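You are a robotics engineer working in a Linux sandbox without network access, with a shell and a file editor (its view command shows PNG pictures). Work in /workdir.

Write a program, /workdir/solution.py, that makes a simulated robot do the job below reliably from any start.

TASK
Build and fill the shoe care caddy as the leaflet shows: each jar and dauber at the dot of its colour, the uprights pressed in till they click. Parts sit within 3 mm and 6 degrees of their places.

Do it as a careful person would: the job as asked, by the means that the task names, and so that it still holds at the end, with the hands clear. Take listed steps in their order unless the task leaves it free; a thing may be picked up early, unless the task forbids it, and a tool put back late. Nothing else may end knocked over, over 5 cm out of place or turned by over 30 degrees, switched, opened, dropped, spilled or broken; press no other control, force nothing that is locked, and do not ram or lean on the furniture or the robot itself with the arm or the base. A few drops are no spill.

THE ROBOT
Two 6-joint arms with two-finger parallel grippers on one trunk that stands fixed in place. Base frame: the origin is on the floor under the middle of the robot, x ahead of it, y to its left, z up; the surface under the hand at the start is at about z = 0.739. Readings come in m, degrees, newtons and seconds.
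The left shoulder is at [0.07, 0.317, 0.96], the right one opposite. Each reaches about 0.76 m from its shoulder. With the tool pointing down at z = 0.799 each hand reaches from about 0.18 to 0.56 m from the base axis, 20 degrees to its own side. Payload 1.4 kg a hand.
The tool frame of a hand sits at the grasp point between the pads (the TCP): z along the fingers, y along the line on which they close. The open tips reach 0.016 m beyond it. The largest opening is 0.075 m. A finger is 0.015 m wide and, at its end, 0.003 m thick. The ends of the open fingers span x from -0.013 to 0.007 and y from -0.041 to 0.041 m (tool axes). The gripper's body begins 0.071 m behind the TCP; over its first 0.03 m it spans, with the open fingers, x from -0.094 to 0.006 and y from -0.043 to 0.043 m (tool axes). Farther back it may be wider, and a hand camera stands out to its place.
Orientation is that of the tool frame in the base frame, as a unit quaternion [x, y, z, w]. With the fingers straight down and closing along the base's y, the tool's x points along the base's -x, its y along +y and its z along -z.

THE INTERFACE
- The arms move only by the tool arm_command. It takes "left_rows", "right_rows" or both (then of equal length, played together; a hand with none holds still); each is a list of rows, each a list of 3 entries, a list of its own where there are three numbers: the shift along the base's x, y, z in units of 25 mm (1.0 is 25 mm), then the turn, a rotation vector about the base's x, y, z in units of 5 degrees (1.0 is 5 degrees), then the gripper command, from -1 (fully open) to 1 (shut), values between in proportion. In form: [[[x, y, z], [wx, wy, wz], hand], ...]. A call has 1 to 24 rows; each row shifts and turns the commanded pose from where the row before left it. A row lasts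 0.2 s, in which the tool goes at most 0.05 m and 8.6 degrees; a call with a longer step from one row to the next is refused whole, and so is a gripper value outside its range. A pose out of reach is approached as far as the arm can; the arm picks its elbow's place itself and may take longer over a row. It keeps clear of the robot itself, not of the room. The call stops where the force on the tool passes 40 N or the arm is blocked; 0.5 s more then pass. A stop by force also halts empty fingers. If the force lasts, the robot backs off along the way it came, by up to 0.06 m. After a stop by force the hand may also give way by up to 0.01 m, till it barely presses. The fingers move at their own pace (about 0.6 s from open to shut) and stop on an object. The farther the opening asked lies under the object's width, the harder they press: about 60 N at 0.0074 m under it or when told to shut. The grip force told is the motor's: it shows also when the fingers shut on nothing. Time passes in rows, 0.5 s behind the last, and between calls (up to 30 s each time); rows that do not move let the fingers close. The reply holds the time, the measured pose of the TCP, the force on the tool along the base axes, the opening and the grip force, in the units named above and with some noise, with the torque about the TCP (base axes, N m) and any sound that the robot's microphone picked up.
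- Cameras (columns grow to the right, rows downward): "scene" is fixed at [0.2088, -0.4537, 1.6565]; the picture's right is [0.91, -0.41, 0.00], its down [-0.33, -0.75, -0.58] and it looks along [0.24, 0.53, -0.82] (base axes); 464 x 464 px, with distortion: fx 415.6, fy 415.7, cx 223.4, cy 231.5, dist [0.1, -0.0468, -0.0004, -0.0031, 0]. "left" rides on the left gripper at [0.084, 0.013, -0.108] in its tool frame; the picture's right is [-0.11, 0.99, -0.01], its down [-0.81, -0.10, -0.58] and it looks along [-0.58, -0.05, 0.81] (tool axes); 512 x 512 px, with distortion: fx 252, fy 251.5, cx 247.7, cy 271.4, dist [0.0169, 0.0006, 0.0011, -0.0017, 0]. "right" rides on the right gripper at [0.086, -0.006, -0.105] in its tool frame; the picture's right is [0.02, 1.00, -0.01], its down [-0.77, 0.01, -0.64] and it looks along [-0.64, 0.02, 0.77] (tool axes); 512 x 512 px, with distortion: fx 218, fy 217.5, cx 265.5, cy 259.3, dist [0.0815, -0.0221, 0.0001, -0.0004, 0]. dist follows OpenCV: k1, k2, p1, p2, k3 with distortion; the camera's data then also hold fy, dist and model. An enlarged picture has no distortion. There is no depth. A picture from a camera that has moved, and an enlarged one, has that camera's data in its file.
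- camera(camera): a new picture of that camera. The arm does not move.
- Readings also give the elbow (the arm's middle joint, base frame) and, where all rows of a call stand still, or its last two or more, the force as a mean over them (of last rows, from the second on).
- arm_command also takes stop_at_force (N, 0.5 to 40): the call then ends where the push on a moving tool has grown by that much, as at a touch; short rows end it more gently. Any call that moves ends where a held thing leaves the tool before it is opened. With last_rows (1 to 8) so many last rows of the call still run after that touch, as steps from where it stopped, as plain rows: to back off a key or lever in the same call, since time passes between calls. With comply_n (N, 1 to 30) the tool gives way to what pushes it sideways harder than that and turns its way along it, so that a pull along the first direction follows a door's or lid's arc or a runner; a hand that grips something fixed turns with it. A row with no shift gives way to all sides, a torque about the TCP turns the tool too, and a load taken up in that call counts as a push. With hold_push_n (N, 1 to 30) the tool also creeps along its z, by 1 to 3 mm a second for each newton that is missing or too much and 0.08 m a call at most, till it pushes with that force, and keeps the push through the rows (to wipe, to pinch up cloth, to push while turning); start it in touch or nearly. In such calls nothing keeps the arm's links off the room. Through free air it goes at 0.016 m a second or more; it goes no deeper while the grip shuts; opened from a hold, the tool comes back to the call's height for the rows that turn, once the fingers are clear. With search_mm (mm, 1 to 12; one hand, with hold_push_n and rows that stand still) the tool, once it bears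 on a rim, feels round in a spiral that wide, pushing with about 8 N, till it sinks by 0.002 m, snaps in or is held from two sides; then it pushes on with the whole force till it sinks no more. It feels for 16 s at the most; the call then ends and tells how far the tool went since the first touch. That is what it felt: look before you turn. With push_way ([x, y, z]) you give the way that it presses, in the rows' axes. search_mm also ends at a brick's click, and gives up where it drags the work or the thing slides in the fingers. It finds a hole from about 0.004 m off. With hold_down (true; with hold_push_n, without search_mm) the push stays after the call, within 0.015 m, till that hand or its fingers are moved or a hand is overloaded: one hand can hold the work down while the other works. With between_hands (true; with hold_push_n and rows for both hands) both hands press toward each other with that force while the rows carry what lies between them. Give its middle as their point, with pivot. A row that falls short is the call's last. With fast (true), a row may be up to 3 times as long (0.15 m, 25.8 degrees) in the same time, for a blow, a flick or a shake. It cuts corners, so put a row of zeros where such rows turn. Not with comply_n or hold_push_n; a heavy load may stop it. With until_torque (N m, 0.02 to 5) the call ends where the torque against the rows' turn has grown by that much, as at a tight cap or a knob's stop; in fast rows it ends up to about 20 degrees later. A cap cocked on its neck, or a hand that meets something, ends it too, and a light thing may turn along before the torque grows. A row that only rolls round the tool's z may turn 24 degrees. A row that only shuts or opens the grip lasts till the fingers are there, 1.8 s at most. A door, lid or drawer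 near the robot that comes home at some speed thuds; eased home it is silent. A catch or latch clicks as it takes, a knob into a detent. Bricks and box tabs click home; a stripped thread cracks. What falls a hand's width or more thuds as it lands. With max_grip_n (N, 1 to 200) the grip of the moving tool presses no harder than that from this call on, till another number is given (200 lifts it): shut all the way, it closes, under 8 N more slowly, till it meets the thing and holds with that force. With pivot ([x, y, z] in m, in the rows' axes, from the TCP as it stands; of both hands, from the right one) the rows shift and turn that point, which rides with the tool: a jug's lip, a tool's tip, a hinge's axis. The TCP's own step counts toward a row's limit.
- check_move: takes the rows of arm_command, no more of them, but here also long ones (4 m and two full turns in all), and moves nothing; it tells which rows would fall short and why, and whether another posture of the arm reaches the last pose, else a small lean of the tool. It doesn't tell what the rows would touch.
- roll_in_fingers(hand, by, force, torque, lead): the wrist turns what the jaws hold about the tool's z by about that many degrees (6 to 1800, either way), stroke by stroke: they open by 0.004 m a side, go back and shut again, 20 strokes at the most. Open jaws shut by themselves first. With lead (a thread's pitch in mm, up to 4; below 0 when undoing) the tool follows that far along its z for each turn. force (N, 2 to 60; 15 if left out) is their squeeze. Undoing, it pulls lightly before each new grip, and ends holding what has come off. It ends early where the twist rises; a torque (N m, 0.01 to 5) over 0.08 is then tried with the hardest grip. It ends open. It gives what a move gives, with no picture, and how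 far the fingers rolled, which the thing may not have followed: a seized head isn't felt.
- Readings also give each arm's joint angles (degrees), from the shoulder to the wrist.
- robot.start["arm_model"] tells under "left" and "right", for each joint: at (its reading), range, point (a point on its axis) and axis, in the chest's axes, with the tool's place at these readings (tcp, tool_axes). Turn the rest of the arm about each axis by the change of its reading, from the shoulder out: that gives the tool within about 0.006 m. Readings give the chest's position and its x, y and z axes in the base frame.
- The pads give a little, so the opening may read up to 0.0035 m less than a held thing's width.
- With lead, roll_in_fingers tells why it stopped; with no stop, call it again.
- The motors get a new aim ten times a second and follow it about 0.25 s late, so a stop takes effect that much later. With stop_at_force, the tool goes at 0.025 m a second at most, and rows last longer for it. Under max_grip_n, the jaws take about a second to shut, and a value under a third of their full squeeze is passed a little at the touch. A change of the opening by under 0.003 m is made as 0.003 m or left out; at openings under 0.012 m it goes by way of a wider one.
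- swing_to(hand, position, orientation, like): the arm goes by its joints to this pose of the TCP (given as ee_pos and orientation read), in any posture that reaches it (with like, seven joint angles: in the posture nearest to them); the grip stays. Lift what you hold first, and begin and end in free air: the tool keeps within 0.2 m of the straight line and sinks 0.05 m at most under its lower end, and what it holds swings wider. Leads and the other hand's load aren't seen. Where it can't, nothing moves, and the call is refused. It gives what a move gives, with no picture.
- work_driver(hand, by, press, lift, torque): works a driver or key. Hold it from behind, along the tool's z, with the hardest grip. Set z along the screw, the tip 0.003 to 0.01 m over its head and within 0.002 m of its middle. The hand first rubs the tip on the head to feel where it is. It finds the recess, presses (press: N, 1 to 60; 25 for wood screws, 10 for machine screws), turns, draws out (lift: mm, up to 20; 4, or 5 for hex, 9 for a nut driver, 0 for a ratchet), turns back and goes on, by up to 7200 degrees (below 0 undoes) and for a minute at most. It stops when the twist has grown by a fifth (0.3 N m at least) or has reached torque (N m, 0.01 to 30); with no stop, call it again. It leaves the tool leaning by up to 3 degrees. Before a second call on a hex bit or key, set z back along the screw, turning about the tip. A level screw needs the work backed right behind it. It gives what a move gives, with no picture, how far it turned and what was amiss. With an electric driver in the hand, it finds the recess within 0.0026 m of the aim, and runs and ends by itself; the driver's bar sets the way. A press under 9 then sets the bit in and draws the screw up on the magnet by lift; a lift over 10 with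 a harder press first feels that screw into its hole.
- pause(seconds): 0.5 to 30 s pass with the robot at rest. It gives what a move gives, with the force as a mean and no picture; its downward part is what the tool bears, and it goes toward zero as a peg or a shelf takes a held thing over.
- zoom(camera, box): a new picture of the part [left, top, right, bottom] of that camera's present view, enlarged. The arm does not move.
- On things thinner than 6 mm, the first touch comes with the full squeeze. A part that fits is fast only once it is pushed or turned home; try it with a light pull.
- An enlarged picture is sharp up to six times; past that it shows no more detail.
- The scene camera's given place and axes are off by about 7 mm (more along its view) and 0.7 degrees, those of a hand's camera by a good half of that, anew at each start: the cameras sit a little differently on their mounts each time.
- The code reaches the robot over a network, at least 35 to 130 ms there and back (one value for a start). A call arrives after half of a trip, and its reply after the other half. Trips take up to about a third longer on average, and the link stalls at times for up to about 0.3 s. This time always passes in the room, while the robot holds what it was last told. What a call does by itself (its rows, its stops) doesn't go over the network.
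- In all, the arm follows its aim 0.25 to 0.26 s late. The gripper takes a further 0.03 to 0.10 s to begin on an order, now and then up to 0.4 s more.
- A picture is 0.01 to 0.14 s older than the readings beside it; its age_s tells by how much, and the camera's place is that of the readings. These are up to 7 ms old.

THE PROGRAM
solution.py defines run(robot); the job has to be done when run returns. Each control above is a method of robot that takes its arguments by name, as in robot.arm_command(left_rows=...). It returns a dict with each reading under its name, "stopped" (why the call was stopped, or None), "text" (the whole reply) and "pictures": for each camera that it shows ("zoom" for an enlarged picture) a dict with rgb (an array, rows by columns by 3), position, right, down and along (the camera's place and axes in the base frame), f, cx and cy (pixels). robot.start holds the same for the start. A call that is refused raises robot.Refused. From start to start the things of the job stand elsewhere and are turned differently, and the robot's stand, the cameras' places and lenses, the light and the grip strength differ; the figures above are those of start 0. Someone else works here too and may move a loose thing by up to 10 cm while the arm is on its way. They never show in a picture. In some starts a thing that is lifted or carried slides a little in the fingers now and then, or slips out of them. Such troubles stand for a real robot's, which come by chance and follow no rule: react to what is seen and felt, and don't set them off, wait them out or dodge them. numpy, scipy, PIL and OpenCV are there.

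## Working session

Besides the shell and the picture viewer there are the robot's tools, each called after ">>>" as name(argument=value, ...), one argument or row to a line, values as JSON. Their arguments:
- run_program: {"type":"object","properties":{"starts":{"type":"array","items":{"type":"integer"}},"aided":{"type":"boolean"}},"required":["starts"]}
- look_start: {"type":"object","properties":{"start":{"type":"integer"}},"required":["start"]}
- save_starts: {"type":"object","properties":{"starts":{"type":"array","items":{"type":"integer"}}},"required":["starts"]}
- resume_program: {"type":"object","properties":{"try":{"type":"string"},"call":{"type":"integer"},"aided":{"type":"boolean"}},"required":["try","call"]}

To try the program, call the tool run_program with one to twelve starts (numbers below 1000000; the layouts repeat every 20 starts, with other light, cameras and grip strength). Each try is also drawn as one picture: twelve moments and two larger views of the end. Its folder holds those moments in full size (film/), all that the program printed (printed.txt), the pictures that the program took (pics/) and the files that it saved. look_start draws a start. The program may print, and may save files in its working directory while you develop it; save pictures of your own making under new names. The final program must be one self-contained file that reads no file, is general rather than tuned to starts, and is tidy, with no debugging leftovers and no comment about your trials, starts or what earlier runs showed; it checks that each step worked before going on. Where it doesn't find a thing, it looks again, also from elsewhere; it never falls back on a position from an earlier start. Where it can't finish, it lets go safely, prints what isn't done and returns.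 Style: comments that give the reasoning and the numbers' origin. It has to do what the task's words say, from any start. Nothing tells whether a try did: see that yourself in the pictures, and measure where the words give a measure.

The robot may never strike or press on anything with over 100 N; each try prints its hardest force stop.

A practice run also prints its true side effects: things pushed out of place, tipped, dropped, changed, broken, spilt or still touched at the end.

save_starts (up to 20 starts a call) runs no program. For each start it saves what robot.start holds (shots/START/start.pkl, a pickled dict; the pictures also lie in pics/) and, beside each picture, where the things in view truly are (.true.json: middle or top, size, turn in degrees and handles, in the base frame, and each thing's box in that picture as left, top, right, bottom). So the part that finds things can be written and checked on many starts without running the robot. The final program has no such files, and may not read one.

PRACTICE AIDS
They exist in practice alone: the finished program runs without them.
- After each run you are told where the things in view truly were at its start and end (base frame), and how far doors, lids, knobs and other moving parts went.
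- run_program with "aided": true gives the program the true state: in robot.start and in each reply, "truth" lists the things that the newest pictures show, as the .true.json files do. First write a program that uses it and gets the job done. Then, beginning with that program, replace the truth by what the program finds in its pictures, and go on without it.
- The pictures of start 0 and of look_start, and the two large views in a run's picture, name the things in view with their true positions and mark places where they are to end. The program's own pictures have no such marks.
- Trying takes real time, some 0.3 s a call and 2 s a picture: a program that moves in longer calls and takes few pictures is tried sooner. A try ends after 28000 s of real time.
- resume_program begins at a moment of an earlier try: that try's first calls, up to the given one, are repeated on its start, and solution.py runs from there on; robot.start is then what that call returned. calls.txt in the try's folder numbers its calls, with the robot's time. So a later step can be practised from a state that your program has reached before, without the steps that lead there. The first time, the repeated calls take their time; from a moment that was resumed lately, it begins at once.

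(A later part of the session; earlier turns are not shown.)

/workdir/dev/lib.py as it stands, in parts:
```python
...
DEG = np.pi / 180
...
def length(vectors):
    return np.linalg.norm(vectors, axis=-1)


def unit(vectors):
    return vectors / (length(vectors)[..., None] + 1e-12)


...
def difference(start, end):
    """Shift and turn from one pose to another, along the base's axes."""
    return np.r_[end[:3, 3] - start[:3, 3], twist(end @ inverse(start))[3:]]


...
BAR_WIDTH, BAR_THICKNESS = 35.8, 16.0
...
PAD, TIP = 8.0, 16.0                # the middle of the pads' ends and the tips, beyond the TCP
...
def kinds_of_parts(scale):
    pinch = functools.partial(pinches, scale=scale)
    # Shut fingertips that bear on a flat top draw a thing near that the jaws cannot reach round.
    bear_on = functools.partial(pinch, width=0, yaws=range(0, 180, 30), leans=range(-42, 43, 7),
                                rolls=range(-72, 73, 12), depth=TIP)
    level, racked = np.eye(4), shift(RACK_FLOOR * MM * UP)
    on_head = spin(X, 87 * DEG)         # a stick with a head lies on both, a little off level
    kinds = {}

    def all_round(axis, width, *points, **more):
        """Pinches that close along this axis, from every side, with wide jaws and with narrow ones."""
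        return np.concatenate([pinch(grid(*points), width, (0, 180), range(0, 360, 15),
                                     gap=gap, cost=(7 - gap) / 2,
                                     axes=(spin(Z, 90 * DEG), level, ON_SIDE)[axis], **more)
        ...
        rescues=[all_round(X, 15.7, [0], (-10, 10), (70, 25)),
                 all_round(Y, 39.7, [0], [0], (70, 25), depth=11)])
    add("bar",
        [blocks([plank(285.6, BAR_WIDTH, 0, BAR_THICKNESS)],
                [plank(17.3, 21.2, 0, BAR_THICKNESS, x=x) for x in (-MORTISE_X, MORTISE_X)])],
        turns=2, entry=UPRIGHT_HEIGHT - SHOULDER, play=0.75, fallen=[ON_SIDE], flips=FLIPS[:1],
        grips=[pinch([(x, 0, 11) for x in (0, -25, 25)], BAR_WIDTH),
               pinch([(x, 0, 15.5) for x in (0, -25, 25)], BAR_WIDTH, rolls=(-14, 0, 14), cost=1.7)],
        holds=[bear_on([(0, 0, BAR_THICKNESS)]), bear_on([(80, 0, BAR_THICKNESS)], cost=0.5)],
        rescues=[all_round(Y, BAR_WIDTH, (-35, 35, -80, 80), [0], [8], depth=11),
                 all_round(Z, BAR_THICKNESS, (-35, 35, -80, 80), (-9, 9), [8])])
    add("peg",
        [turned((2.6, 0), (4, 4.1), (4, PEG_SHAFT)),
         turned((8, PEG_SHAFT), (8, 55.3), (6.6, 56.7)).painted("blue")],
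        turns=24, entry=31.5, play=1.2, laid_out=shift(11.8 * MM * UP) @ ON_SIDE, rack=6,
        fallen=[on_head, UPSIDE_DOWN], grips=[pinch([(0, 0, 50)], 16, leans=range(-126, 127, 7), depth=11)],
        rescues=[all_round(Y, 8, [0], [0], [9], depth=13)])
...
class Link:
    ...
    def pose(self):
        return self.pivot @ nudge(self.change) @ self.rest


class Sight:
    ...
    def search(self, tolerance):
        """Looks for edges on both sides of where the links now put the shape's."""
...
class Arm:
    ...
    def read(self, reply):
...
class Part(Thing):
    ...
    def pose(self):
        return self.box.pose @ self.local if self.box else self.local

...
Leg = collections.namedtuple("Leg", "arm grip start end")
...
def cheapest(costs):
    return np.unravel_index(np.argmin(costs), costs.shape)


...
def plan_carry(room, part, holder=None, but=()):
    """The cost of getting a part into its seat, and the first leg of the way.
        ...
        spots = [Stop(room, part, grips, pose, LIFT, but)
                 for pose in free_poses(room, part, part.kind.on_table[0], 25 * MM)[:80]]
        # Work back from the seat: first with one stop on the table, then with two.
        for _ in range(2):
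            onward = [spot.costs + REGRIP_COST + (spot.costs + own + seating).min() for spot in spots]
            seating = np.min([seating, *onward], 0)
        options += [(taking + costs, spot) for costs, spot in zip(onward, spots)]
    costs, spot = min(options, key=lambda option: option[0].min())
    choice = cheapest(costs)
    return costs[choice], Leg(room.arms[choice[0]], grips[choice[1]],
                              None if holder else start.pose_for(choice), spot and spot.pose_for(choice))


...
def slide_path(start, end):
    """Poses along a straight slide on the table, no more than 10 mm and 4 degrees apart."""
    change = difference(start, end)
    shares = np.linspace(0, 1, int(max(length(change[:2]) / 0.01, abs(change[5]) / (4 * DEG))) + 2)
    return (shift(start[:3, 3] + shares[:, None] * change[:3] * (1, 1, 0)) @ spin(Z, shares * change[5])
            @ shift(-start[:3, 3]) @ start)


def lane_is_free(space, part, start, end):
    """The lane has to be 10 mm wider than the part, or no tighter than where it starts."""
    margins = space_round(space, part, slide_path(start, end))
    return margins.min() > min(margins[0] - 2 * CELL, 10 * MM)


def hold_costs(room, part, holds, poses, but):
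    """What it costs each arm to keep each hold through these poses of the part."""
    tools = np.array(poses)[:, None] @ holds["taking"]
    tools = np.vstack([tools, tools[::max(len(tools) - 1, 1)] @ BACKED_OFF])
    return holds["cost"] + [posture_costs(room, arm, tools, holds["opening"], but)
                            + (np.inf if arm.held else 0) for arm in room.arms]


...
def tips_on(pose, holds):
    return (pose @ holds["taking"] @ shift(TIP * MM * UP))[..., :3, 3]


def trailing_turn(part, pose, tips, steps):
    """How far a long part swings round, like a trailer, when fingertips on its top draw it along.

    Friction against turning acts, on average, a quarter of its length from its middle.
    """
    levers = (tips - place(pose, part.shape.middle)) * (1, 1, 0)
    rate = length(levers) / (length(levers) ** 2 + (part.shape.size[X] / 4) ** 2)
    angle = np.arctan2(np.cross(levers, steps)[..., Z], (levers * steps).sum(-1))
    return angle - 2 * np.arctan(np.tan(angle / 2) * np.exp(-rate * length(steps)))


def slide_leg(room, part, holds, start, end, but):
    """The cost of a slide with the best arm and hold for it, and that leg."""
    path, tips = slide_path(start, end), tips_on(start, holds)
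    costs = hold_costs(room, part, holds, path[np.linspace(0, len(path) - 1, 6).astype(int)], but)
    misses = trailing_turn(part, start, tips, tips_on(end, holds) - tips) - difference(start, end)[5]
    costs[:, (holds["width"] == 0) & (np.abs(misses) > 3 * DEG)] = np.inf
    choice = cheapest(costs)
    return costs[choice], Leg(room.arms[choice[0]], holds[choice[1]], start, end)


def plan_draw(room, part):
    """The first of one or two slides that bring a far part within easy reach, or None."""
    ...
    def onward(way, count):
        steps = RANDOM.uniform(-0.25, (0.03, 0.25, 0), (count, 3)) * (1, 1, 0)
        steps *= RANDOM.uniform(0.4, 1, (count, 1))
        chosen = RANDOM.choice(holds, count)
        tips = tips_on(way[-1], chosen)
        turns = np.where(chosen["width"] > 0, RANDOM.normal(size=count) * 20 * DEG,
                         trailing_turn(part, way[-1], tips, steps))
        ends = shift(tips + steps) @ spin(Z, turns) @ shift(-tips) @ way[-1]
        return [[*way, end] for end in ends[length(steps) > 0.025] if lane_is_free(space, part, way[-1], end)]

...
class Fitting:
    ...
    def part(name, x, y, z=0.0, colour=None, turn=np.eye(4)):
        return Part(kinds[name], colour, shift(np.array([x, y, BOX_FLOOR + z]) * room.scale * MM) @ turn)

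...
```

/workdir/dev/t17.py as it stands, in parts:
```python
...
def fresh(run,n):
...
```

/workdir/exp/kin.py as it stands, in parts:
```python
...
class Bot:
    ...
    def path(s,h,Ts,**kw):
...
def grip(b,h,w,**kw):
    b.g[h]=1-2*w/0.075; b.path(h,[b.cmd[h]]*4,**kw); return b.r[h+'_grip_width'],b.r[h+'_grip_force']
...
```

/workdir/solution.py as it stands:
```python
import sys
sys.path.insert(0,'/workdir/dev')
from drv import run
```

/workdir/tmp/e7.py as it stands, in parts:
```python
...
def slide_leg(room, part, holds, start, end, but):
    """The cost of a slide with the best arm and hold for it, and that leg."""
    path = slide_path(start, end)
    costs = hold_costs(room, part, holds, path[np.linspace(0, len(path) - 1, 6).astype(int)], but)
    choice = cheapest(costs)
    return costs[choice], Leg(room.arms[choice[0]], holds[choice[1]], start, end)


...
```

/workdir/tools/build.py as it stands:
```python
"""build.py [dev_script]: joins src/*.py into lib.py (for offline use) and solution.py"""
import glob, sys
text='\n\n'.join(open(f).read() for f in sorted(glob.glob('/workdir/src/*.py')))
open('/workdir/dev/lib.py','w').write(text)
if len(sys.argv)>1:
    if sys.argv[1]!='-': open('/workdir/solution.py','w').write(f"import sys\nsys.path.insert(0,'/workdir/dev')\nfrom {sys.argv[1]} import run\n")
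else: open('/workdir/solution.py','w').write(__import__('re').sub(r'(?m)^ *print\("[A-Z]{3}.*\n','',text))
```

>>> run_program(
  starts=[113,111],
  aided=true,
)

```text
start 113: the program ran to its end; ended at 566 s after 282 calls; force stops 0; side effects: none; picture: runs/047_start113/film.png
truly, at the start (base frame, m): caddy box middle [0.465, -0.01, 0.75], turned -142.0 degrees; long divider middle [0.541, -0.221, 0.751], turned -94.0 degrees; short divider middle [0.466, -0.216, 0.751], turned 176.0 degrees; short divider middle [0.504, -0.219, 0.751], turned 176.0 degrees; shine brush middle [0.389, -0.342, 0.754], turned -140.0 degrees; handle bar middle [0.685, 0.062, 0.741], turned 100.0 degrees; black cream jar middle [0.471, 0.414, 0.754], turned 107.0 degrees; black cream dauber middle [0.504, 0.19, 0.784], turned -98.0 degrees; brown cream jar middle [0.29, 0.316, 0.754], turned -19.0 degrees; brown cream dauber middle [0.485, 0.238, 0.784], turned -97.0 degrees; red cream jar middle [0.647, 0.252, 0.754], turned -79.0 degrees; red cream dauber middle [0.467, 0.286, 0.784], turned -133.0 degrees; peg middle [0.637, -0.226, 0.745], turned -130.0 degrees; peg middle [0.604, -0.264, 0.745], turned -130.0 degrees; upright middle [0.527, 0.299, 0.808], turned 111.0 degrees; upright middle [0.557, 0.22, 0.808], turned 111.0 degrees
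truly, at the end (base frame, m): caddy box middle [0.465, -0.01, 0.75], turned -142.0 degrees; long divider middle [0.541, -0.221, 0.751], turned -94.0 degrees; short divider middle [0.466, -0.216, 0.751], turned 176.0 degrees; short divider middle [0.504, -0.219, 0.751], turned 176.0 degrees; shine brush middle [0.389, -0.342, 0.754], turned -140.0 degrees; handle bar middle [0.718, 0.069, 0.741], turned 99.0 degrees; black cream jar middle [0.471, 0.414, 0.754], turned 107.0 degrees; black cream dauber middle [0.504, 0.19, 0.784], turned -98.0 degrees; brown cream jar middle [0.29, 0.316, 0.754], turned -19.0 degrees; brown cream dauber middle [0.485, 0.238, 0.784], turned -97.0 degrees; red cream jar middle [0.647, 0.252, 0.754], turned -79.0 degrees; red cream dauber middle [0.467, 0.286, 0.784], turned -133.0 degrees; peg middle [0.637, -0.226, 0.745], turned -130.0 degrees; peg middle [0.604, -0.264, 0.745], turned -130.0 degrees; upright middle [0.527, 0.299, 0.808], turned 111.0 degrees; upright middle [0.557, 0.22, 0.808], turned 111.0 degrees

start 111: the program ran to its end; ended at 572 s after 293 calls; force stops 0; side effects: none; picture: runs/047_start111/film.png
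truly, at the start (base frame, m): caddy box middle [0.415, 0.005, 0.755], turned -122.0 degrees; long divider middle [0.525, -0.354, 0.756], turned -113.0 degrees; short divider middle [0.456, -0.314, 0.756], turned 157.0 degrees; short divider middle [0.492, -0.33, 0.756], turned 157.0 degrees; shine brush middle [0.318, -0.387, 0.759], turned -78.0 degrees; handle bar middle [0.661, 0.064, 0.745], turned -97.0 degrees; black cream jar middle [0.42, 0.396, 0.759], turned -175.0 degrees; black cream dauber middle [0.499, 0.309, 0.79], turned -74.0 degrees; brown cream jar middle [0.705, 0.373, 0.759], turned 134.0 degrees; brown cream dauber middle [0.503, 0.2, 0.79], turned 165.0 degrees; red cream jar middle [0.712, 0.248, 0.759], turned -95.0 degrees; red cream dauber middle [0.501, 0.254, 0.79], turned -13.0 degrees; peg middle [0.619, -0.27, 0.749], turned -72.0 degrees; peg middle [0.635, -0.321, 0.749], turned -72.0 degrees; upright middle [0.564, 0.302, 0.816], turned -90.0 degrees; upright middle [0.567, 0.212, 0.816], turned 92.0 degrees
truly, at the end (base frame, m): caddy box middle [0.415, 0.005, 0.755], turned -122.0 degrees; long divider middle [0.525, -0.354, 0.756], turned -113.0 degrees; short divider middle [0.456, -0.314, 0.756], turned 157.0 degrees; short divider middle [0.492, -0.33, 0.756], turned 157.0 degrees; shine brush middle [0.318, -0.387, 0.759], turned -78.0 degrees; handle bar middle [0.671, 0.058, 0.745], turned -109.0 degrees; black cream jar middle [0.42, 0.396, 0.759], turned -175.0 degrees; black cream dauber middle [0.499, 0.309, 0.79], turned -74.0 degrees; brown cream jar middle [0.705, 0.373, 0.759], turned 134.0 degrees; brown cream dauber middle [0.503, 0.2, 0.79], turned 165.0 degrees; red cream jar middle [0.712, 0.248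, 0.759], turned -95.0 degrees; red cream dauber middle [0.501, 0.254, 0.79], turned -13.0 degrees; peg middle [0.619, -0.27, 0.749], turned -72.0 degrees; peg middle [0.635, -0.321, 0.749], turned -72.0 degrees; upright middle [0.564, 0.302, 0.816], turned -90.0 degrees; upright middle [0.567, 0.212, 0.816], turned 92.0 degrees
```

```bash
cd /workdir && for d in runs/047*; do echo $d; grep -v "^CLOSE\|^BOX\|^GRASP" $d/log.txt | sed 's/  */ /g' | cut -c1-200; done
```

```text
runs/047_start111
TRY 0 201 right cost 1.7 toolz [ 0.08 0.74 -0.66] joints [ 27. 76. -39. 3. 3. 95.]
LAST LOOK 0.96 [-0.1 0.4 0.2 0.1 -0. -0.1]
 above 205 e0.95 out 0.9 up 6.6 F [-6. 2.] lead [-0. -0.1 -2.5 -0.2 0.5 -0.2]
 pressed 207 e0.96 out 0.9 up 0.5 F [-1. 10.] bar [0. 0. 0. 0. 0.]
 drawn 211 e0.98 out -35.3 up -13.6 F [7. 3.] bar [0. 0. 0. 0. 0.]
 back [13. -1. 0. 1. 0.]
TRY 1 221 left cost 1.2 toolz [-0.43 -0.41 -0.81] joints [-20. 73. -47. 23. 4. -48.]
LAST LOOK 0.98 [-1.5 2.6 0.2 0.2 -0.1 0.2]
 above 225 e0.95 out -6.2 up 4.3 F [-6. 1.] lead [ 1.4 -0. -2.7 0.3 0.5 0.2]
 pressed 227 e0.97 out -6.2 up 3.0 F [5. 9.] bar [0. 0. 0. 0. 0.]
 drawn 231 e0.82 out 1.5 up -0.3 F [5. 8.] bar [-18. 2. 0. -7. 0.]
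 back [ -4. -3. 0. -13. 0.]
TRY 2 240 right cost 1.7 toolz [-0.16 0.74 -0.65] joints [ 28. 77. -43. 5. -5. 83.]
LAST LOOK 0.94 [-2.1 2.3 0.2 0.1 -0.1 0.2]
 above 246 e0.93 out -2.0 up 7.0 F [-3. 0.] lead [ 0.5 -0.8 -3. -0.3 0.4 -0.2]
 pressed 248 e0.92 out -5.3 up 1.5 F [-4. 9.] bar [0. 0. 0. 0. 0.]
 drawn 252 e0.96 out -5.0 up 1.1 F [3. 6.] bar [-17. 5. 0. 6. 0.]
 back [4. 0. 0. 6. 0.]
TRY 3 262 left cost 1.0 toolz [ 0.11 0.41 -0.91] joints [-26. 77. -55. 38. -0. 106.]
LAST LOOK 0.99 [ 2.8 2.1 0.6 -0.1 -0. 0. ]
 above 269 e0.97 out -6.2 up 2.4 F [2. 1.] lead [-1.8 -2. -3.9 0.1 0.2 0.2]
 pressed 271 e0.92 out -5.8 up 1.2 F [-3. 10.] bar [0. 0. 0. 0. 0.]
 drawn 275 e0.88 out -5.6 up -1.7 F [-2. 8.] bar [-20. 4. 0. -7. 0.]
 back [-3. -2. 0. -6. 0.]
The caddy is built and filled.
runs/047_start113
TRY 0 199 left cost 2.1 toolz [-0.24 -0.74 -0.62] joints [-17. 67. -19. -12. -5. -66.]
LAST LOOK 0.96 [ 0. 2.7 -0.4 0.1 -0.1 0.3]
 above 204 e0.92 out 0.8 up 6.6 F [-4. 1.] lead [-1.1 0.4 -3.9 0.2 0.5 0.1]
 pressed 206 e0.80 out -3.9 up -5.5 F [-1. 8.] bar [0. 0. 0. 0. 0.]
 drawn 210 e0.00 out -34.4 up -15.0 F [2. 6.] bar [-6. -1. 0. 0. 0.]
 back [ 8. 1. 0. -2. 0.]
TRY 1 219 left cost 1.6 toolz [-0.52 0.41 -0.75] joints [-24. 76. -49. 18. 1. 39.]
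LAST LOOK 0.98 [ 0.8 2.1 -0.5 0.2 0.1 0.1]
 above 224 e0.99 out -0.1 up 6.0 F [-3. 1.] lead [-0.4 2.4 -2.5 0.4 0.7 -0.2]
 pressed 226 e0.98 out -1.8 up 2.5 F [3. 9.] bar [0. 0. 0. 0. 0.]
 drawn 230 e0.85 out -4.8 up 4.2 F [-0. 6.] bar [-20. -1. 0. 8. 0.]
 back [5. 4. 0. 2. 0.]
TRY 2 239 left cost 2.0 toolz [-0.16 0.75 -0.65] joints [-21. 67. -21. -8. -13. 92.]
LAST LOOK 0.97 [-0.9 -2. 0.4 0.1 0. -0. ]
 above 243 e0.93 out 1.0 up 6.7 F [-5. 1.] lead [-2.1 -1.4 -1.9 -0. 0.6 0.2]
 pressed 245 e0.91 out -0.5 up 1.1 F [-4. 10.] bar [0. 0. 0. 0. 0.]
 drawn 249 e0.95 out -32.1 up -12.7 F [2. 4.] bar [0. 0. 0. 0. 0.]
 back [10. 0. 0. 1. 0.]
TRY 3 258 left cost 2.3 toolz [-0.61 0.41 -0.68] joints [-22. 74. -42. 7. -2. 38.]
LAST LOOK 0.97 [ 0.5 1.3 -0.1 0. 0.1 0. ]
 above 262 e0.97 out -0.2 up 6.3 F [-3. 1.] lead [-1.4 0.9 -2.8 0.4 0.4 0.4]
 pressed 264 e0.89 out -5.1 up -2.8 F [1. 8.] bar [0. 0. 0. 0. 0.]
 drawn 268 e0.80 out -31.7 up -18.9 F [9. 3.] bar [0. 0. 0. 0. 0.]
 back [10. 2. 0. -2. 0.]
The caddy is built and filled.
```

```bash
cd /workdir && cat > tmp/e.py <<'E'
import sys; sys.path.insert(0,'tools'); from ed import *
cut('25','''    # Shut fingertips that bear on a flat top''','''    level, racked =''','''    # The jaws cannot close on a far bar, so shut fingertips hook over its far edge and draw it near.
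    # On its flat top they would slip: their backs grip wood no better than the table does.
    hooks = pinch([(x, BAR_WIDTH / 2 + 8, BAR_THICKNESS) for x in (0, -40, 40, -80, 80)], 0,
                  yaws=range(0, 360, 30), leans=range(-42, 43, 7), rolls=range(-60, 61, 12), depth=TIP)
''')
sub('25','''        holds=[bear_on([(0, 0, BAR_THICKNESS)]), bear_on([(80, 0, BAR_THICKNESS)], cost=0.5)],''','''        holds=[hooks[hooks["taking"][:, Y, Z] >= 0]],''')
sub('65','''    """How far a long part swings round, like a trailer, when fingertips on its top draw it along.''','''    """How far a long part swings round, like a trailer, when fingertips draw it along.''')
sub('65','''def slide_leg(''','''def hooks_draw(part, holds, start, end):
    """Which of these holds, as hooks, bring the part from the start to the end.

    The fingers slide along the edge unless they pull within about 60 degrees of square to it.
    """
    tips = tips_on(start, holds)
    steps = tips_on(end, holds) - tips
    inward = -np.sign(tips_on(np.eye(4), holds)[..., Y])
    square = np.min([inward * (unit(steps) @ pose[:3, Y]) for pose in (start, end)], 0)
    misses = trailing_turn(part, start, tips, steps) - difference(start, end)[5]
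    return (square > np.cos(45 * DEG)) & (np.abs(misses) < 3 * DEG)


def slide_leg(''')
cut('65','''    path, tips = slide_path(start, end), tips_on(start, holds)''','''    choice = cheapest(costs)
    return costs[choice], Leg(room.arms[choice[0]], holds''','''    path = slide_path(start, end)
    costs = hold_costs(room, part, holds, path[np.linspace(0, len(path) - 1, 6).astype(int)], but)
    costs[:, (holds["width"] == 0) & ~hooks_draw(part, holds, start, end)] = np.inf
''')
sub('65','''        return [[*way, end] for end in ends[length(steps) > 0.025] if lane_is_free(space, part, way[-1], end)]''',
'''        return [[*way, end] for end, step, hold in zip(ends, length(steps), chosen)
                if step > 0.025 and (hold["width"] or hooks_draw(part, hold, way[-1], end))
                and lane_is_free(space, part, way[-1], end)]''')
E
python tmp/e.py && python tools/build.py drv && cat dev/t17.py | head -20 && cat > dev/t74.py <<'E'
"""plan_draw for the bar at the first bar checkpoint of each run"""
from t17 import *
import re,time
def mod(x): return x
for d in sorted(x for a in sys.argv[1:] for x in glob.glob('/workdir/runs/'+a+'*')):
    try: L=open(d+'/log.txt').read()
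    except OSError: continue
    m=re.search(r'CHECKPOINT (\d+) bar.*\nPLAN (\S+)',L)
    if not m or float(m[2])<=4: continue
    room=fresh(d[14:],int(m[1])); part=[p for p in room.parts if p.name=='bar'][0]; t=time.time(); out=[]
    for k in range(4):
        cost,_=plan_carry(room,part); out.append('%.1f'%cost)
        if cost<=4: break
        leg=plan_draw(room,part)
        if not leg: break
        T=leg.start@leg.grip['taking']; D=difference(leg.start,leg.end)
        out.append('>%s x%d el%d y%.1f (%d,%d,%d)>'%(leg.arm.name[0],tips_on(np.eye(4),leg.grip)[0]*1000,np.arcsin(-T[Z,Z])/DEG,T[Z,Y],D[0]*1000,D[1]*1000,D[5]/DEG)); part.pose=leg.end
    print(d[14:],*out,'| old',re.findall(r'CHECKPOINT \d+ bar.*\nPLAN (\S+)',L),'%ds'%(time.time()-t),flush=True)
E
cd dev && (timeout 560 python t74.py 044 043 > ../tmp/o1.txt 2>&1 & timeout 560 python t74.py 042 041 > ../tmp/o2.txt 2>&1; wait); cat ../tmp/o1.txt ../tmp/o2.txt
```

```text
from vw import *
def fresh(run,n):
    room=cp(run,n); K=kinds_of_parts(room.scale)
    for p in [room.box]+room.parts: p.kind=K[p.kind.name]; p.shape=p.kind.shape
    room.stand=Room(__import__('syn').Dummy(0)).stand
    for a in room.arms: vars(a).setdefault('mishaps',[]); vars(a).setdefault('sounds',collections.Counter())
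    for p in [room.box]+room.parts:
        for k,v in vars(Part(p.kind)).items(): vars(p).setdefault(k,v)
    for a in room.arms: vars(a).setdefault('tint_bias',np.zeros(2))
    vars(room).setdefault('sides',[]); return room
if __name__=='__main__':
  for run,n in (('021_start3',665),('021_start3',706),('021_start2',640)):
    room=fresh(run,n); p=room.parts[3]; c,leg=plan_carry(room,p); print(c,leg.arm.name,p.box is not None,leg.end is not None)
043_start69 4.4 | old ['4.4'] 8s
043_start76 inf >l x83 el64 y0.4 (-10,2,9)> 7.8 | old ['inf', '5.8', '2.3'] 2s
043_start81 4.7 >l x0 el65 y-0.4 (-60,-22,-10)> 1.9 | old ['4.7', '2.6'] 6s
044_start83 4.6 | old ['4.6'] 9s
044_start84 inf >l x85 el51 y0.6 (-20,-9,15)> 9.6 | old ['inf', 'inf', '4.2'] 10s
044_start86 inf >l x0 el53 y0.6 (-56,47,9)> 5.2 | old ['inf', '5.7'] 6s
044_start88 4.4 >l x0 el65 y-0.4 (-78,5,-2)> 1.6 | old ['4.4', '1.6'] 7s
044_start89 4.4 | old ['4.4'] 8s
044_start90 5.4 >l x0 el62 y0.4 (-36,-15,-3)> 2.3 | old ['5.4', '2.3'] 8s
044_start91 inf >l x-79 el48 y-0.6 (-31,12,-29)> 4.6 | old ['inf', '2.1'] 6s
044_start93 inf >l x37 el53 y0.6 (-79,-25,43)> 3.2 | old ['inf', '3.4'] 5s
044_start94 8.7 >r x0 el53 y-0.4 (-126,-18,-15)> 1.6 | old ['8.7', '1.8'] 7s
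041_start63 4.6 | old ['4.6'] 9s
041_start64 inf >l x42 el41 y0.7 (-34,-13,11)> 11.7 | old ['inf', 'inf', 'inf', 'inf', '9.6', '11.6', '9.1', '6.8', '2.4', '0.7'] 10s
041_start68 4.4 >l x0 el66 y-0.4 (-72,-6,-6)> 1.6 | old ['4.4', '1.9'] 8s
041_start70 4.9 >l x0 el59 y0.2 (-46,-26,-6)> 2.1 | old ['4.9', '2.3'] 8s
041_start71 inf >l x0 el47 y0.0 (-78,-29,-13)> 3.8 | old ['inf', '9.1', '3.1'] 6s
041_start73 inf >l x0 el53 y-0.6 (-163,-53,-11)> 2.4 | old ['inf', '2.9'] 5s
041_start74 8.3 >r x0 el53 y-0.4 (-83,-18,-11)> 2.0 | old ['8.3', '3.0'] 7s
042_start66 inf >l x0 el53 y0.6 (-44,37,6)> 5.2 | old ['inf', 'inf', 'inf', '4.2'] 6s
042_start80 inf >l x84 el64 y0.4 (-36,-23,25)> 3.2 | old ['inf', '4.4', '2.8'] 3s
042_start82 4.5 >r x0 el65 y-0.4 (-66,-12,-5)> 1.8 | old ['4.5', '1.7'] 10s
```

```bash
cd /workdir && ls && cat dev/cfg.txt && wc -l src/*.py && cat src/65_plan.py
```

```text
dev
exp
pics
runs
shots
solution.py
src
src_033
src_044
src_046
start0
tmp
tools
dict(only=('none',),exp='xbar')
    45 src/00_head.py
    88 src/10_geometry.py
   135 src/20_shapes.py
   199 src/25_kit.py
   235 src/30_vision.py
   334 src/40_arm.py
   231 src/50_room.py
   224 src/55_calibrate.py
   541 src/60_find.py
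   365 src/65_plan.py
   134 src/70_handle.py
   339 src/75_seat.py
   173 src/80_job.py
  3043 total
# ------------------------------------------------------------------------------------------------
# Planning: which hand takes a part, and how. Costs have no unit; 1 is about what a tool that leans
# by 45 degrees costs, and what cannot be done costs infinity.
# ------------------------------------------------------------------------------------------------
BACKED_OFF = shift(-45 * MM * UP)           # along the tool, before a grip and after it
LIFT = 45 * MM * UP                         # clears the deepest rack with room to spare
HOVER = 20 * MM                             # over its seat, where a carried part arrives
LEAVING_GAP = 3 * MM                        # between each open jaw and a part in the box
REGRIP_COST = 3.0

Leg = collections.namedtuple("Leg", "arm grip start end")


def opening_for(grips, in_box):
    return grips["width"] + 2 * LEAVING_GAP if in_box else grips["opening"]


def posture_costs(room, arm, tools, openings, but=None):
    """What it costs to pass through all the tool poses along the first axis.

    Obstacles count only if a list of those things that do not count is given.
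    """
    joints = arm.joints_for(tools)
    spare = arm.room(joints).min(0)
    lean = np.arccos(np.clip(-tools[0, ..., Z, Z], -1, 1))
    costs = np.where(spare > 2 * DEG, 6 * DEG / np.maximum(spare, DEG) + (lean / (45 * DEG)) ** 2, np.inf)
    costs += 3 * arm.shunned(joints).max(0)
    within = np.isfinite(costs)
    if but is not None and within.any():
        parked = arm.other.balls(arm.other.mirrored(PARKED), WIDEST)
        parked = np.vstack([parked[[0, FINGER_COUNT // 2]], parked[FINGER_COUNT:]])   # tips stand for fingers
        openings = np.broadcast_to(openings, joints.shape[:-1])
        gaps = np.full(within.sum(), 0.05)
        # In batches, to spare memory, and each stage only for those postures that passed the last.
        for postures, widths in zip(joints[:, within], openings[:, within]):
            left = np.flatnonzero(gaps > MM)
            for batch in np.split(left, range(500, len(left), 500)):
                gaps[batch] = np.minimum(gaps[batch],
                                         room.clearance(arm, postures[batch], widths[batch], parked, but))
        costs[within] += np.where(gaps > MM, 4 * MM / np.maximum(gaps, MM), np.inf)
    return costs


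class Stop:
    """A pose at which a part is taken or left, with the cost of that for each arm and each grip."""

    def __init__(self, room, part, grips, pose, lift, but=None, in_box=False, stage="holding"):
        self.poses = pose @ part.kind.turns
        tools = self.poses[:, None] @ grips[stage]
        tools = np.stack([tools, shift(lift) @ tools, tools, tools @ BACKED_OFF])
        openings = np.repeat([grips["width"], opening_for(grips, in_box)], 2, 0)[:, None]
        costs = np.array([posture_costs(room, arm, tools, openings, but) for arm in room.arms])
        self.costs, self.best_turn = costs.min(1), costs.argmin(1)

    def pose_for(self, choice):
        """Of the poses that look alike, the one that suits this arm and grip best."""
        return self.poses[self.best_turn[choice]]


def way_out(room, part, pose):
    """The step that frees a part: back the way it came if it is in its seat, else up."""
    seat = room.box.pose @ part.goal
    return seat[:3, :3] @ LIFT if length(pose[:3, 3] - seat[:3, 3]) < part.kind.entry + 5 * MM else LIFT


def taking_stop(room, part, pose, but=None):
    return Stop(room, part, part.kind.grips, pose, way_out(room, part, pose), but, part.box, "taking")


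def seat_stop(room, part, grips, box_pose, but=None):
    seat = box_pose @ part.goal
    return Stop(room, part, grips, seat, seat[:3, Z] * (part.kind.entry + HOVER), but, True)


def present_grip(arm):
    return np.array([(*[inverse(arm.held.in_hand)] * 2, arm.width, arm.width + 10 * MM, 0)], GRIP)


def grip_costs(room, part, grips, first_ball=FINGER_COUNT):
    """The grips' own costs for each arm; the hand's balls from the given one on must keep off the part."""
    own = [Thing(part.name, part.shape, np.eye(4))]
    hands = [arm.hand_balls(grips["width"] + 12 * MM)[:, first_ball:] for arm in room.arms]
    gaps = np.array([gap_to_things(carry_balls(grips["taking"], hand), own) for hand in hands])
    return np.where(gaps > 4 * MM, grips["cost"], np.inf)


def cheapest(costs):
    return np.unravel_index(np.argmin(costs), costs.shape)


def free_space(room, but):
    """How far each map cell is from the nearest thing, clutter or edge of the table; negative in them."""
    free = room.bare & ~footprints(room.obstacles(but), 0)
    return (ndimage.distance_transform_edt(free) - ndimage.distance_transform_edt(~free)) * CELL


def space_round(space, part, poses):
    return space[cells_at(apply(poses, part.kind.balls[:, :3]))].min(-1)


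def free_poses(room, part, rest, margin):
    """Random poses on the table between the arms that leave this margin round the part."""
    x, y, yaw = RANDOM.uniform((0.18, -0.45, -np.pi), (0.6, 0.45, np.pi), (12000, 3)).T
    centred = shift(place(rest, part.shape.middle) * (-1, -1, 0)) @ rest
    poses = shift(np.c_[x, y, np.full(len(x), room.table)]) @ spin(Z, yaw) @ centred
    return poses[space_round(free_space(room, [part]), part, poses) > margin]


def plan_carry(room, part, holder=None, but=()):
    """The cost of getting a part into its seat, and the first leg of the way.

    The leg ends at the seat (None) if one grip does it all. Else it ends on the table, where the
    part can be taken anew, by either hand.
    """
    grips, but = part.kind.grips, [part, *but]
    if holder:
        grips = np.append(grips, present_grip(holder))
    own = grip_costs(room, part, grips)
    if holder:
        own[:, -1] = np.inf
        taking = np.full(own.shape, np.inf)
        taking[room.arms.index(holder), -1] = 0
    else:
        start = taking_stop(room, part, part.pose, but)
        taking = start.costs + own
    seating = seat_stop(room, part, grips, room.box.pose, but).costs
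    options = [(taking + seating, None)]
    if np.isfinite(taking.min()) and (taking + seating).min() > taking.min() + seating.min() + REGRIP_COST:
        spots = [Stop(room, part, grips, pose, LIFT, but)
                 for pose in free_poses(room, part, part.kind.on_table[0], 25 * MM)[:80]]
        # Work back from the seat: first with one stop on the table, then with two.
        for _ in range(2):
            onward = [spot.costs + REGRIP_COST + (spot.costs + own + seating).min() for spot in spots]
            seating = np.min([seating, *onward], 0)
        options += [(taking + costs, spot) for costs, spot in zip(onward, spots)]
    costs, spot = min(options, key=lambda option: option[0].min())
    choice = cheapest(costs)
    return costs[choice], Leg(room.arms[choice[0]], grips[choice[1]],
                              None if holder else start.pose_for(choice), spot and spot.pose_for(choice))


def plan_meeting(room, part, pairs):
    """The cost and the two legs of the best handover with one of these pairs of legs, each with its cost.

    The legs come with their ends given in the part's own frame.
    """
    # Poses at random between the shoulders, so high that the part clears all that is on the table.
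    count, height = 80000, room.table + TALLEST + part.shape.radius
    poses = (shift(RANDOM.uniform((0.28, -0.18, height), (0.52, 0.18, height + 0.12), (count, 3)))
             @ strays(count, spread(0, 100)) @ shift(-part.shape.middle))
    chosen = RANDOM.integers(len(pairs), size=count)
    costs, *sides = zip(*pairs)
    costs = np.array(costs)[chosen]
    for legs in sides:
        tools = poses @ np.array([leg.end @ leg.grip["taking"] for leg in legs])[chosen]
        # Nothing has to fit there, so half of the postures' cost counts.
        costs += posture_costs(room, legs[0].arm, np.stack([tools, tools @ BACKED_OFF]), 0) / 2
    for index in np.argsort(costs)[:np.isfinite(costs).sum()]:
        legs = [leg._replace(end=poses[index] @ leg.end) for leg in pairs[chosen[index]][1:]]
        stages = [leg.arm.joints_for(leg.end @ leg.grip["taking"] @ [np.eye(4), BACKED_OFF]) for leg in legs]
        balls = [leg.arm.balls(joints[0], leg.grip["width"] + 8 * MM) for leg, joints in zip(legs, stages)]
        if all(room.clearance(leg.arm, joints, leg.grip["width"] + 8 * MM, other, [part]).min() > 0
               for leg, joints, other in zip(legs, stages, balls[::-1])):
            return costs[index], legs
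    return np.inf, None


def plan_handover(room, part, direct_cost):
    """For a part that fell wrong side up: one hand takes it as it can, and the other from that one.

    Returns the two legs, or None if that is no better than to carry it.
    """
    rescues, grips = part.kind.rescues, part.kind.grips
    start = Stop(room, part, rescues, part.pose, LIFT, [part])
    giving = start.costs + grip_costs(room, part, rescues, 0)
    # A hand that does not reach the seat will do if it can stand the part on the table.
    seating = seat_stop(room, part, grips, room.box.pose, [part]).costs
    from_above = grips["holding"][:, Z, Z] < -np.cos(25 * DEG)
    standing = np.where(from_above, seating.min() + 2 * REGRIP_COST, np.inf)
    taking = np.minimum(seating, standing) + grip_costs(room, part, grips)
    options = [(direct_cost - REGRIP_COST, None)]
    for giver, taker in ((0, 1), (1, 0)):
        pairs = []
        gives, takes = (np.flatnonzero(costs < costs.min() + 8) for costs in (giving[giver], taking[taker]))
        both = grid(gives, takes).astype(int)
        for first, second in RANDOM.choice(both, 4000 if len(both) else 0):
            legs = (Leg(room.arms[giver], rescues[first], start.pose_for((giver, first)), np.eye(4)),
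                    Leg(room.arms[taker], grips[second], None, RANDOM.choice(part.kind.turns)))
            hands = [carry_balls(leg.end @ leg.grip["taking"], leg.arm.hand_balls(leg.grip["width"] + 8 * MM))
                     for leg in legs]
            if gap_between(*hands) > ARMS_APART:
                pairs.append((giving[giver, first] + taking[taker, second], *legs))
        if pairs:
            options.append(plan_meeting(room, part, pairs))
    print("HANDOVER", *[round(each[0], 1) for each in options[1:]], giving.min(1).round(1))
    return min(options, key=lambda option: option[0])[1]


def slide_path(start, end):
    """Poses along a straight slide on the table, no more than 10 mm and 4 degrees apart."""
    change = difference(start, end)
    shares = np.linspace(0, 1, int(max(length(change[:2]) / 0.01, abs(change[5]) / (4 * DEG))) + 2)
    return (shift(start[:3, 3] + shares[:, None] * change[:3] * (1, 1, 0)) @ spin(Z, shares * change[5])
            @ shift(-start[:3, 3]) @ start)


def lane_is_free(space, part, start, end):
    """The lane has to be 10 mm wider than the part, or no tighter than where it starts."""
    margins = space_round(space, part, slide_path(start, end))
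    return margins.min() > min(margins[0] - 2 * CELL, 10 * MM)


def hold_costs(room, part, holds, poses, but):
    """What it costs each arm to keep each hold through these poses of the part."""
    tools = np.array(poses)[:, None] @ holds["taking"]
    tools = np.vstack([tools, tools[::max(len(tools) - 1, 1)] @ BACKED_OFF])
    return holds["cost"] + [posture_costs(room, arm, tools, holds["opening"], but)
                            + (np.inf if arm.held else 0) for arm in room.arms]


def holds_at(room, part, pose, but):
    """The 400 best holds on a part in this pose, in all its turns that look alike."""
    holds = part.kind.holds[np.isfinite(grip_costs(room, part, part.kind.holds)).all(0)]
    turned_holds = np.tile(holds, len(part.kind.turns))
    turned_holds["taking"] = (part.kind.turns[:, None] @ holds["taking"]).reshape(-1, 4, 4)
    return turned_holds[np.argsort(hold_costs(room, part, turned_holds, [pose], but).min(0))[:400]]


def tips_on(pose, holds):
    return (pose @ holds["taking"] @ shift(TIP * MM * UP))[..., :3, 3]


def trailing_turn(part, pose, tips, steps):
    """How far a long part swings round, like a trailer, when fingertips draw it along.

    Friction against turning acts, on average, a quarter of its length from its middle.
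    """
    levers = (tips - place(pose, part.shape.middle)) * (1, 1, 0)
    rate = length(levers) / (length(levers) ** 2 + (part.shape.size[X] / 4) ** 2)
    angle = np.arctan2(np.cross(levers, steps)[..., Z], (levers * steps).sum(-1))
    return angle - 2 * np.arctan(np.tan(angle / 2) * np.exp(-rate * length(steps)))


def hooks_draw(part, holds, start, end):
    """Which of these holds, as hooks, bring the part from the start to the end.

    The fingers slide along the edge unless they pull within about 60 degrees of square to it.
    """
    tips = tips_on(start, holds)
    steps = tips_on(end, holds) - tips
    inward = -np.sign(tips_on(np.eye(4), holds)[..., Y])
    square = np.min([inward * (unit(steps) @ pose[:3, Y]) for pose in (start, end)], 0)
    misses = trailing_turn(part, start, tips, steps) - difference(start, end)[5]
    return (square > np.cos(45 * DEG)) & (np.abs(misses) < 3 * DEG)


def slide_leg(room, part, holds, start, end, but):
    """The cost of a slide with the best arm and hold for it, and that leg."""
    path = slide_path(start, end)
    costs = hold_costs(room, part, holds, path[np.linspace(0, len(path) - 1, 6).astype(int)], but)
    costs[:, (holds["width"] == 0) & ~hooks_draw(part, holds, start, end)] = np.inf
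    choice = cheapest(costs)
    return costs[choice], Leg(room.arms[choice[0]], holds[choice[1]], start, end)


def plan_draw(room, part):
    """The first of one or two slides that bring a far part within easy reach, or None."""
    grips, but = part.kind.grips, [part]
    seating = seat_stop(room, part, grips, room.box.pose, but).costs + grip_costs(room, part, grips)
    seating = np.minimum(seating, seating.min() + REGRIP_COST)

    def cost_of(way, but=None):
        # The part may fall short by a fifth, and it strays on the way, so each 0.15 m counts as 1.
        there, short = [(taking_stop(room, part, end, but).costs + seating).min()
                        for end in (way[-1], shift(0.2 * (way[-2] - way[-1])[:3, 3]) @ way[-1])]
        distance = length(np.diff(way, axis=0)[:, :3, 3]).sum()
        return np.clip(short, there, there + 4) + len(way) + distance / 0.15

    def onward(way, count):
        steps = RANDOM.uniform(-0.25, (0.03, 0.25, 0), (count, 3)) * (1, 1, 0)
        steps *= RANDOM.uniform(0.4, 1, (count, 1))
        chosen = RANDOM.choice(holds, count)
        tips = tips_on(way[-1], chosen)
        turns = np.where(chosen["width"] > 0, RANDOM.normal(size=count) * 20 * DEG,
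                         trailing_turn(part, way[-1], tips, steps))
        ends = shift(tips + steps) @ spin(Z, turns) @ shift(-tips) @ way[-1]
        return [[*way, end] for end, step, hold in zip(ends, length(steps), chosen)
                if step > 0.025 and (hold["width"] or hooks_draw(part, hold, way[-1], end))
                and lane_is_free(space, part, way[-1], end)]

    space, present_cost = free_space(room, but), cost_of([part.pose, part.pose], but)
    holds = holds_at(room, part, part.pose, but)
    straight = onward([part.pose], 500)
    halfway = (way for way in straight[:80] if slide_leg(room, part, holds, *way, but)[0] < np.inf)
    for ways in (straight, (bent for way in itertools.islice(halfway, 30) for bent in onward(way, 60))):
        options = ((cost_of(way, but), *slide_leg(room, part, holds, *way[:2], but))
                   for way in sorted(ways, key=cost_of)[:60])
        # A slide may be clumsy, as nothing has to fit; a quarter of its cost counts.
        options = ((after + slide / 4, leg) for after, slide, leg in options if after + slide < np.inf)
        cost, leg = min(itertools.islice(options, 15), key=lambda option: option[0], default=(np.inf, None))
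        if cost + 1.5 < present_cost:
            return leg
        if present_cost < 7:
            break
    return None


def plan_clearing(room, part):
    """An upright that stands under the arm's way to a far part, and a leg that takes it elsewhere."""
    uprights = [each for each in room.things() if each.kind.name == "upright" and not each.done]
    but = [part, *uprights]
    cost, reach = slide_leg(room, part, holds_at(room, part, part.pose, but), part.pose, part.pose, but)
    balls = reach.arm.balls(reach.arm.joints_for(part.pose @ reach.grip["taking"]), WIDEST)
    upright = min(uprights, key=lambda each: gap_to_things(balls, [each]), default=None)
    if np.isinf(cost) or not upright or gap_to_things(balls, [upright]) > 0.04:
        return None
    # Held by its broad faces, it is put down square in the direction in which it topples easily.
    grips = upright.kind.grips[upright.kind.grips["width"] == upright.kind.grips["width"].min()]
    start = Stop(room, upright, grips, upright.pose, LIFT, [upright])
    poses = free_poses(room, upright, np.eye(4), 30 * MM)
    away = np.minimum(space_round(free_space(room, [upright]), upright, poses),
                      length(poses[:, None, :2, 3] - balls[:, :2]).min(1) - 0.08)
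    for pose in poses[np.argsort(-away)[:200]]:
        spot = Stop(room, upright, grips, pose, LIFT, [upright])
        choice = cheapest(start.costs + spot.costs)
        if spot.costs[choice] < 3 and start.costs[choice] < np.inf:
            return upright, Leg(room.arms[choice[0]], grips[choice[1]],
                                start.pose_for(choice), spot.pose_for(choice))
    return None


def plan_box_move(room):
    """One or two slides that bring the box to where the parts go in with the least trouble."""
    box, space = room.box, free_space(room, [room.box])
    takings = {}
    for part in room.parts:
        if part.pose is not None and not part.done:
            costs = taking_stop(room, part, part.pose, [part, box]).costs
            # A part that is out of reach now will be drawn near, and can then be taken in any way.
            takings[part] = (np.minimum(costs - costs.min(), REGRIP_COST) if costs.min() < np.inf else 0
                             ) + grip_costs(room, part, part.kind.grips)

    def work(pose, but=None):
        return sum(min((costs + seat_stop(room, part, part.kind.grips, pose, but).costs).min(), 50)
                   for part, costs in takings.items())

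    poses = free_poses(room, box, np.eye(4), 15 * MM)
    margins = space_round(space, box, poses)
    roomy = [pose for pose in poses[np.argsort(-margins)[:300]] if lane_is_free(space, box, box.pose, pose)]
    stretch = np.maximum(*[length(poses[:, :3, 3] - arm.shoulder) for arm in room.arms])
    ends = poses[np.argsort(stretch)[:120]]
    # All are sifted by reach alone; the best ones then count the stand and the clutter too.
    ends, kit = sorted(ends, key=work)[:40], room.things()
    costs, present_cost = np.array([work(end, kit) for end in ends]), work(box.pose, kit)
    print("BOX", len(poses), round(present_cost, 1), np.sort(costs)[:2].round(1))
    for index in np.argsort(costs)[:np.sum(costs < present_cost - 3)]:
        for halts in [[], *([pose] for pose in roomy[:60])]:
            way = list(itertools.pairwise([box.pose, *halts, ends[index]]))
            if lane_is_free(space, box, *way[-1]):
                slides = [slide_leg(room, box, holds_at(room, box, start, [box]), start, end, [box])
                          for start, end in way]
                prices, legs = zip(*slides)
                if max(prices) < 5:
                    return legs
    return []
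```

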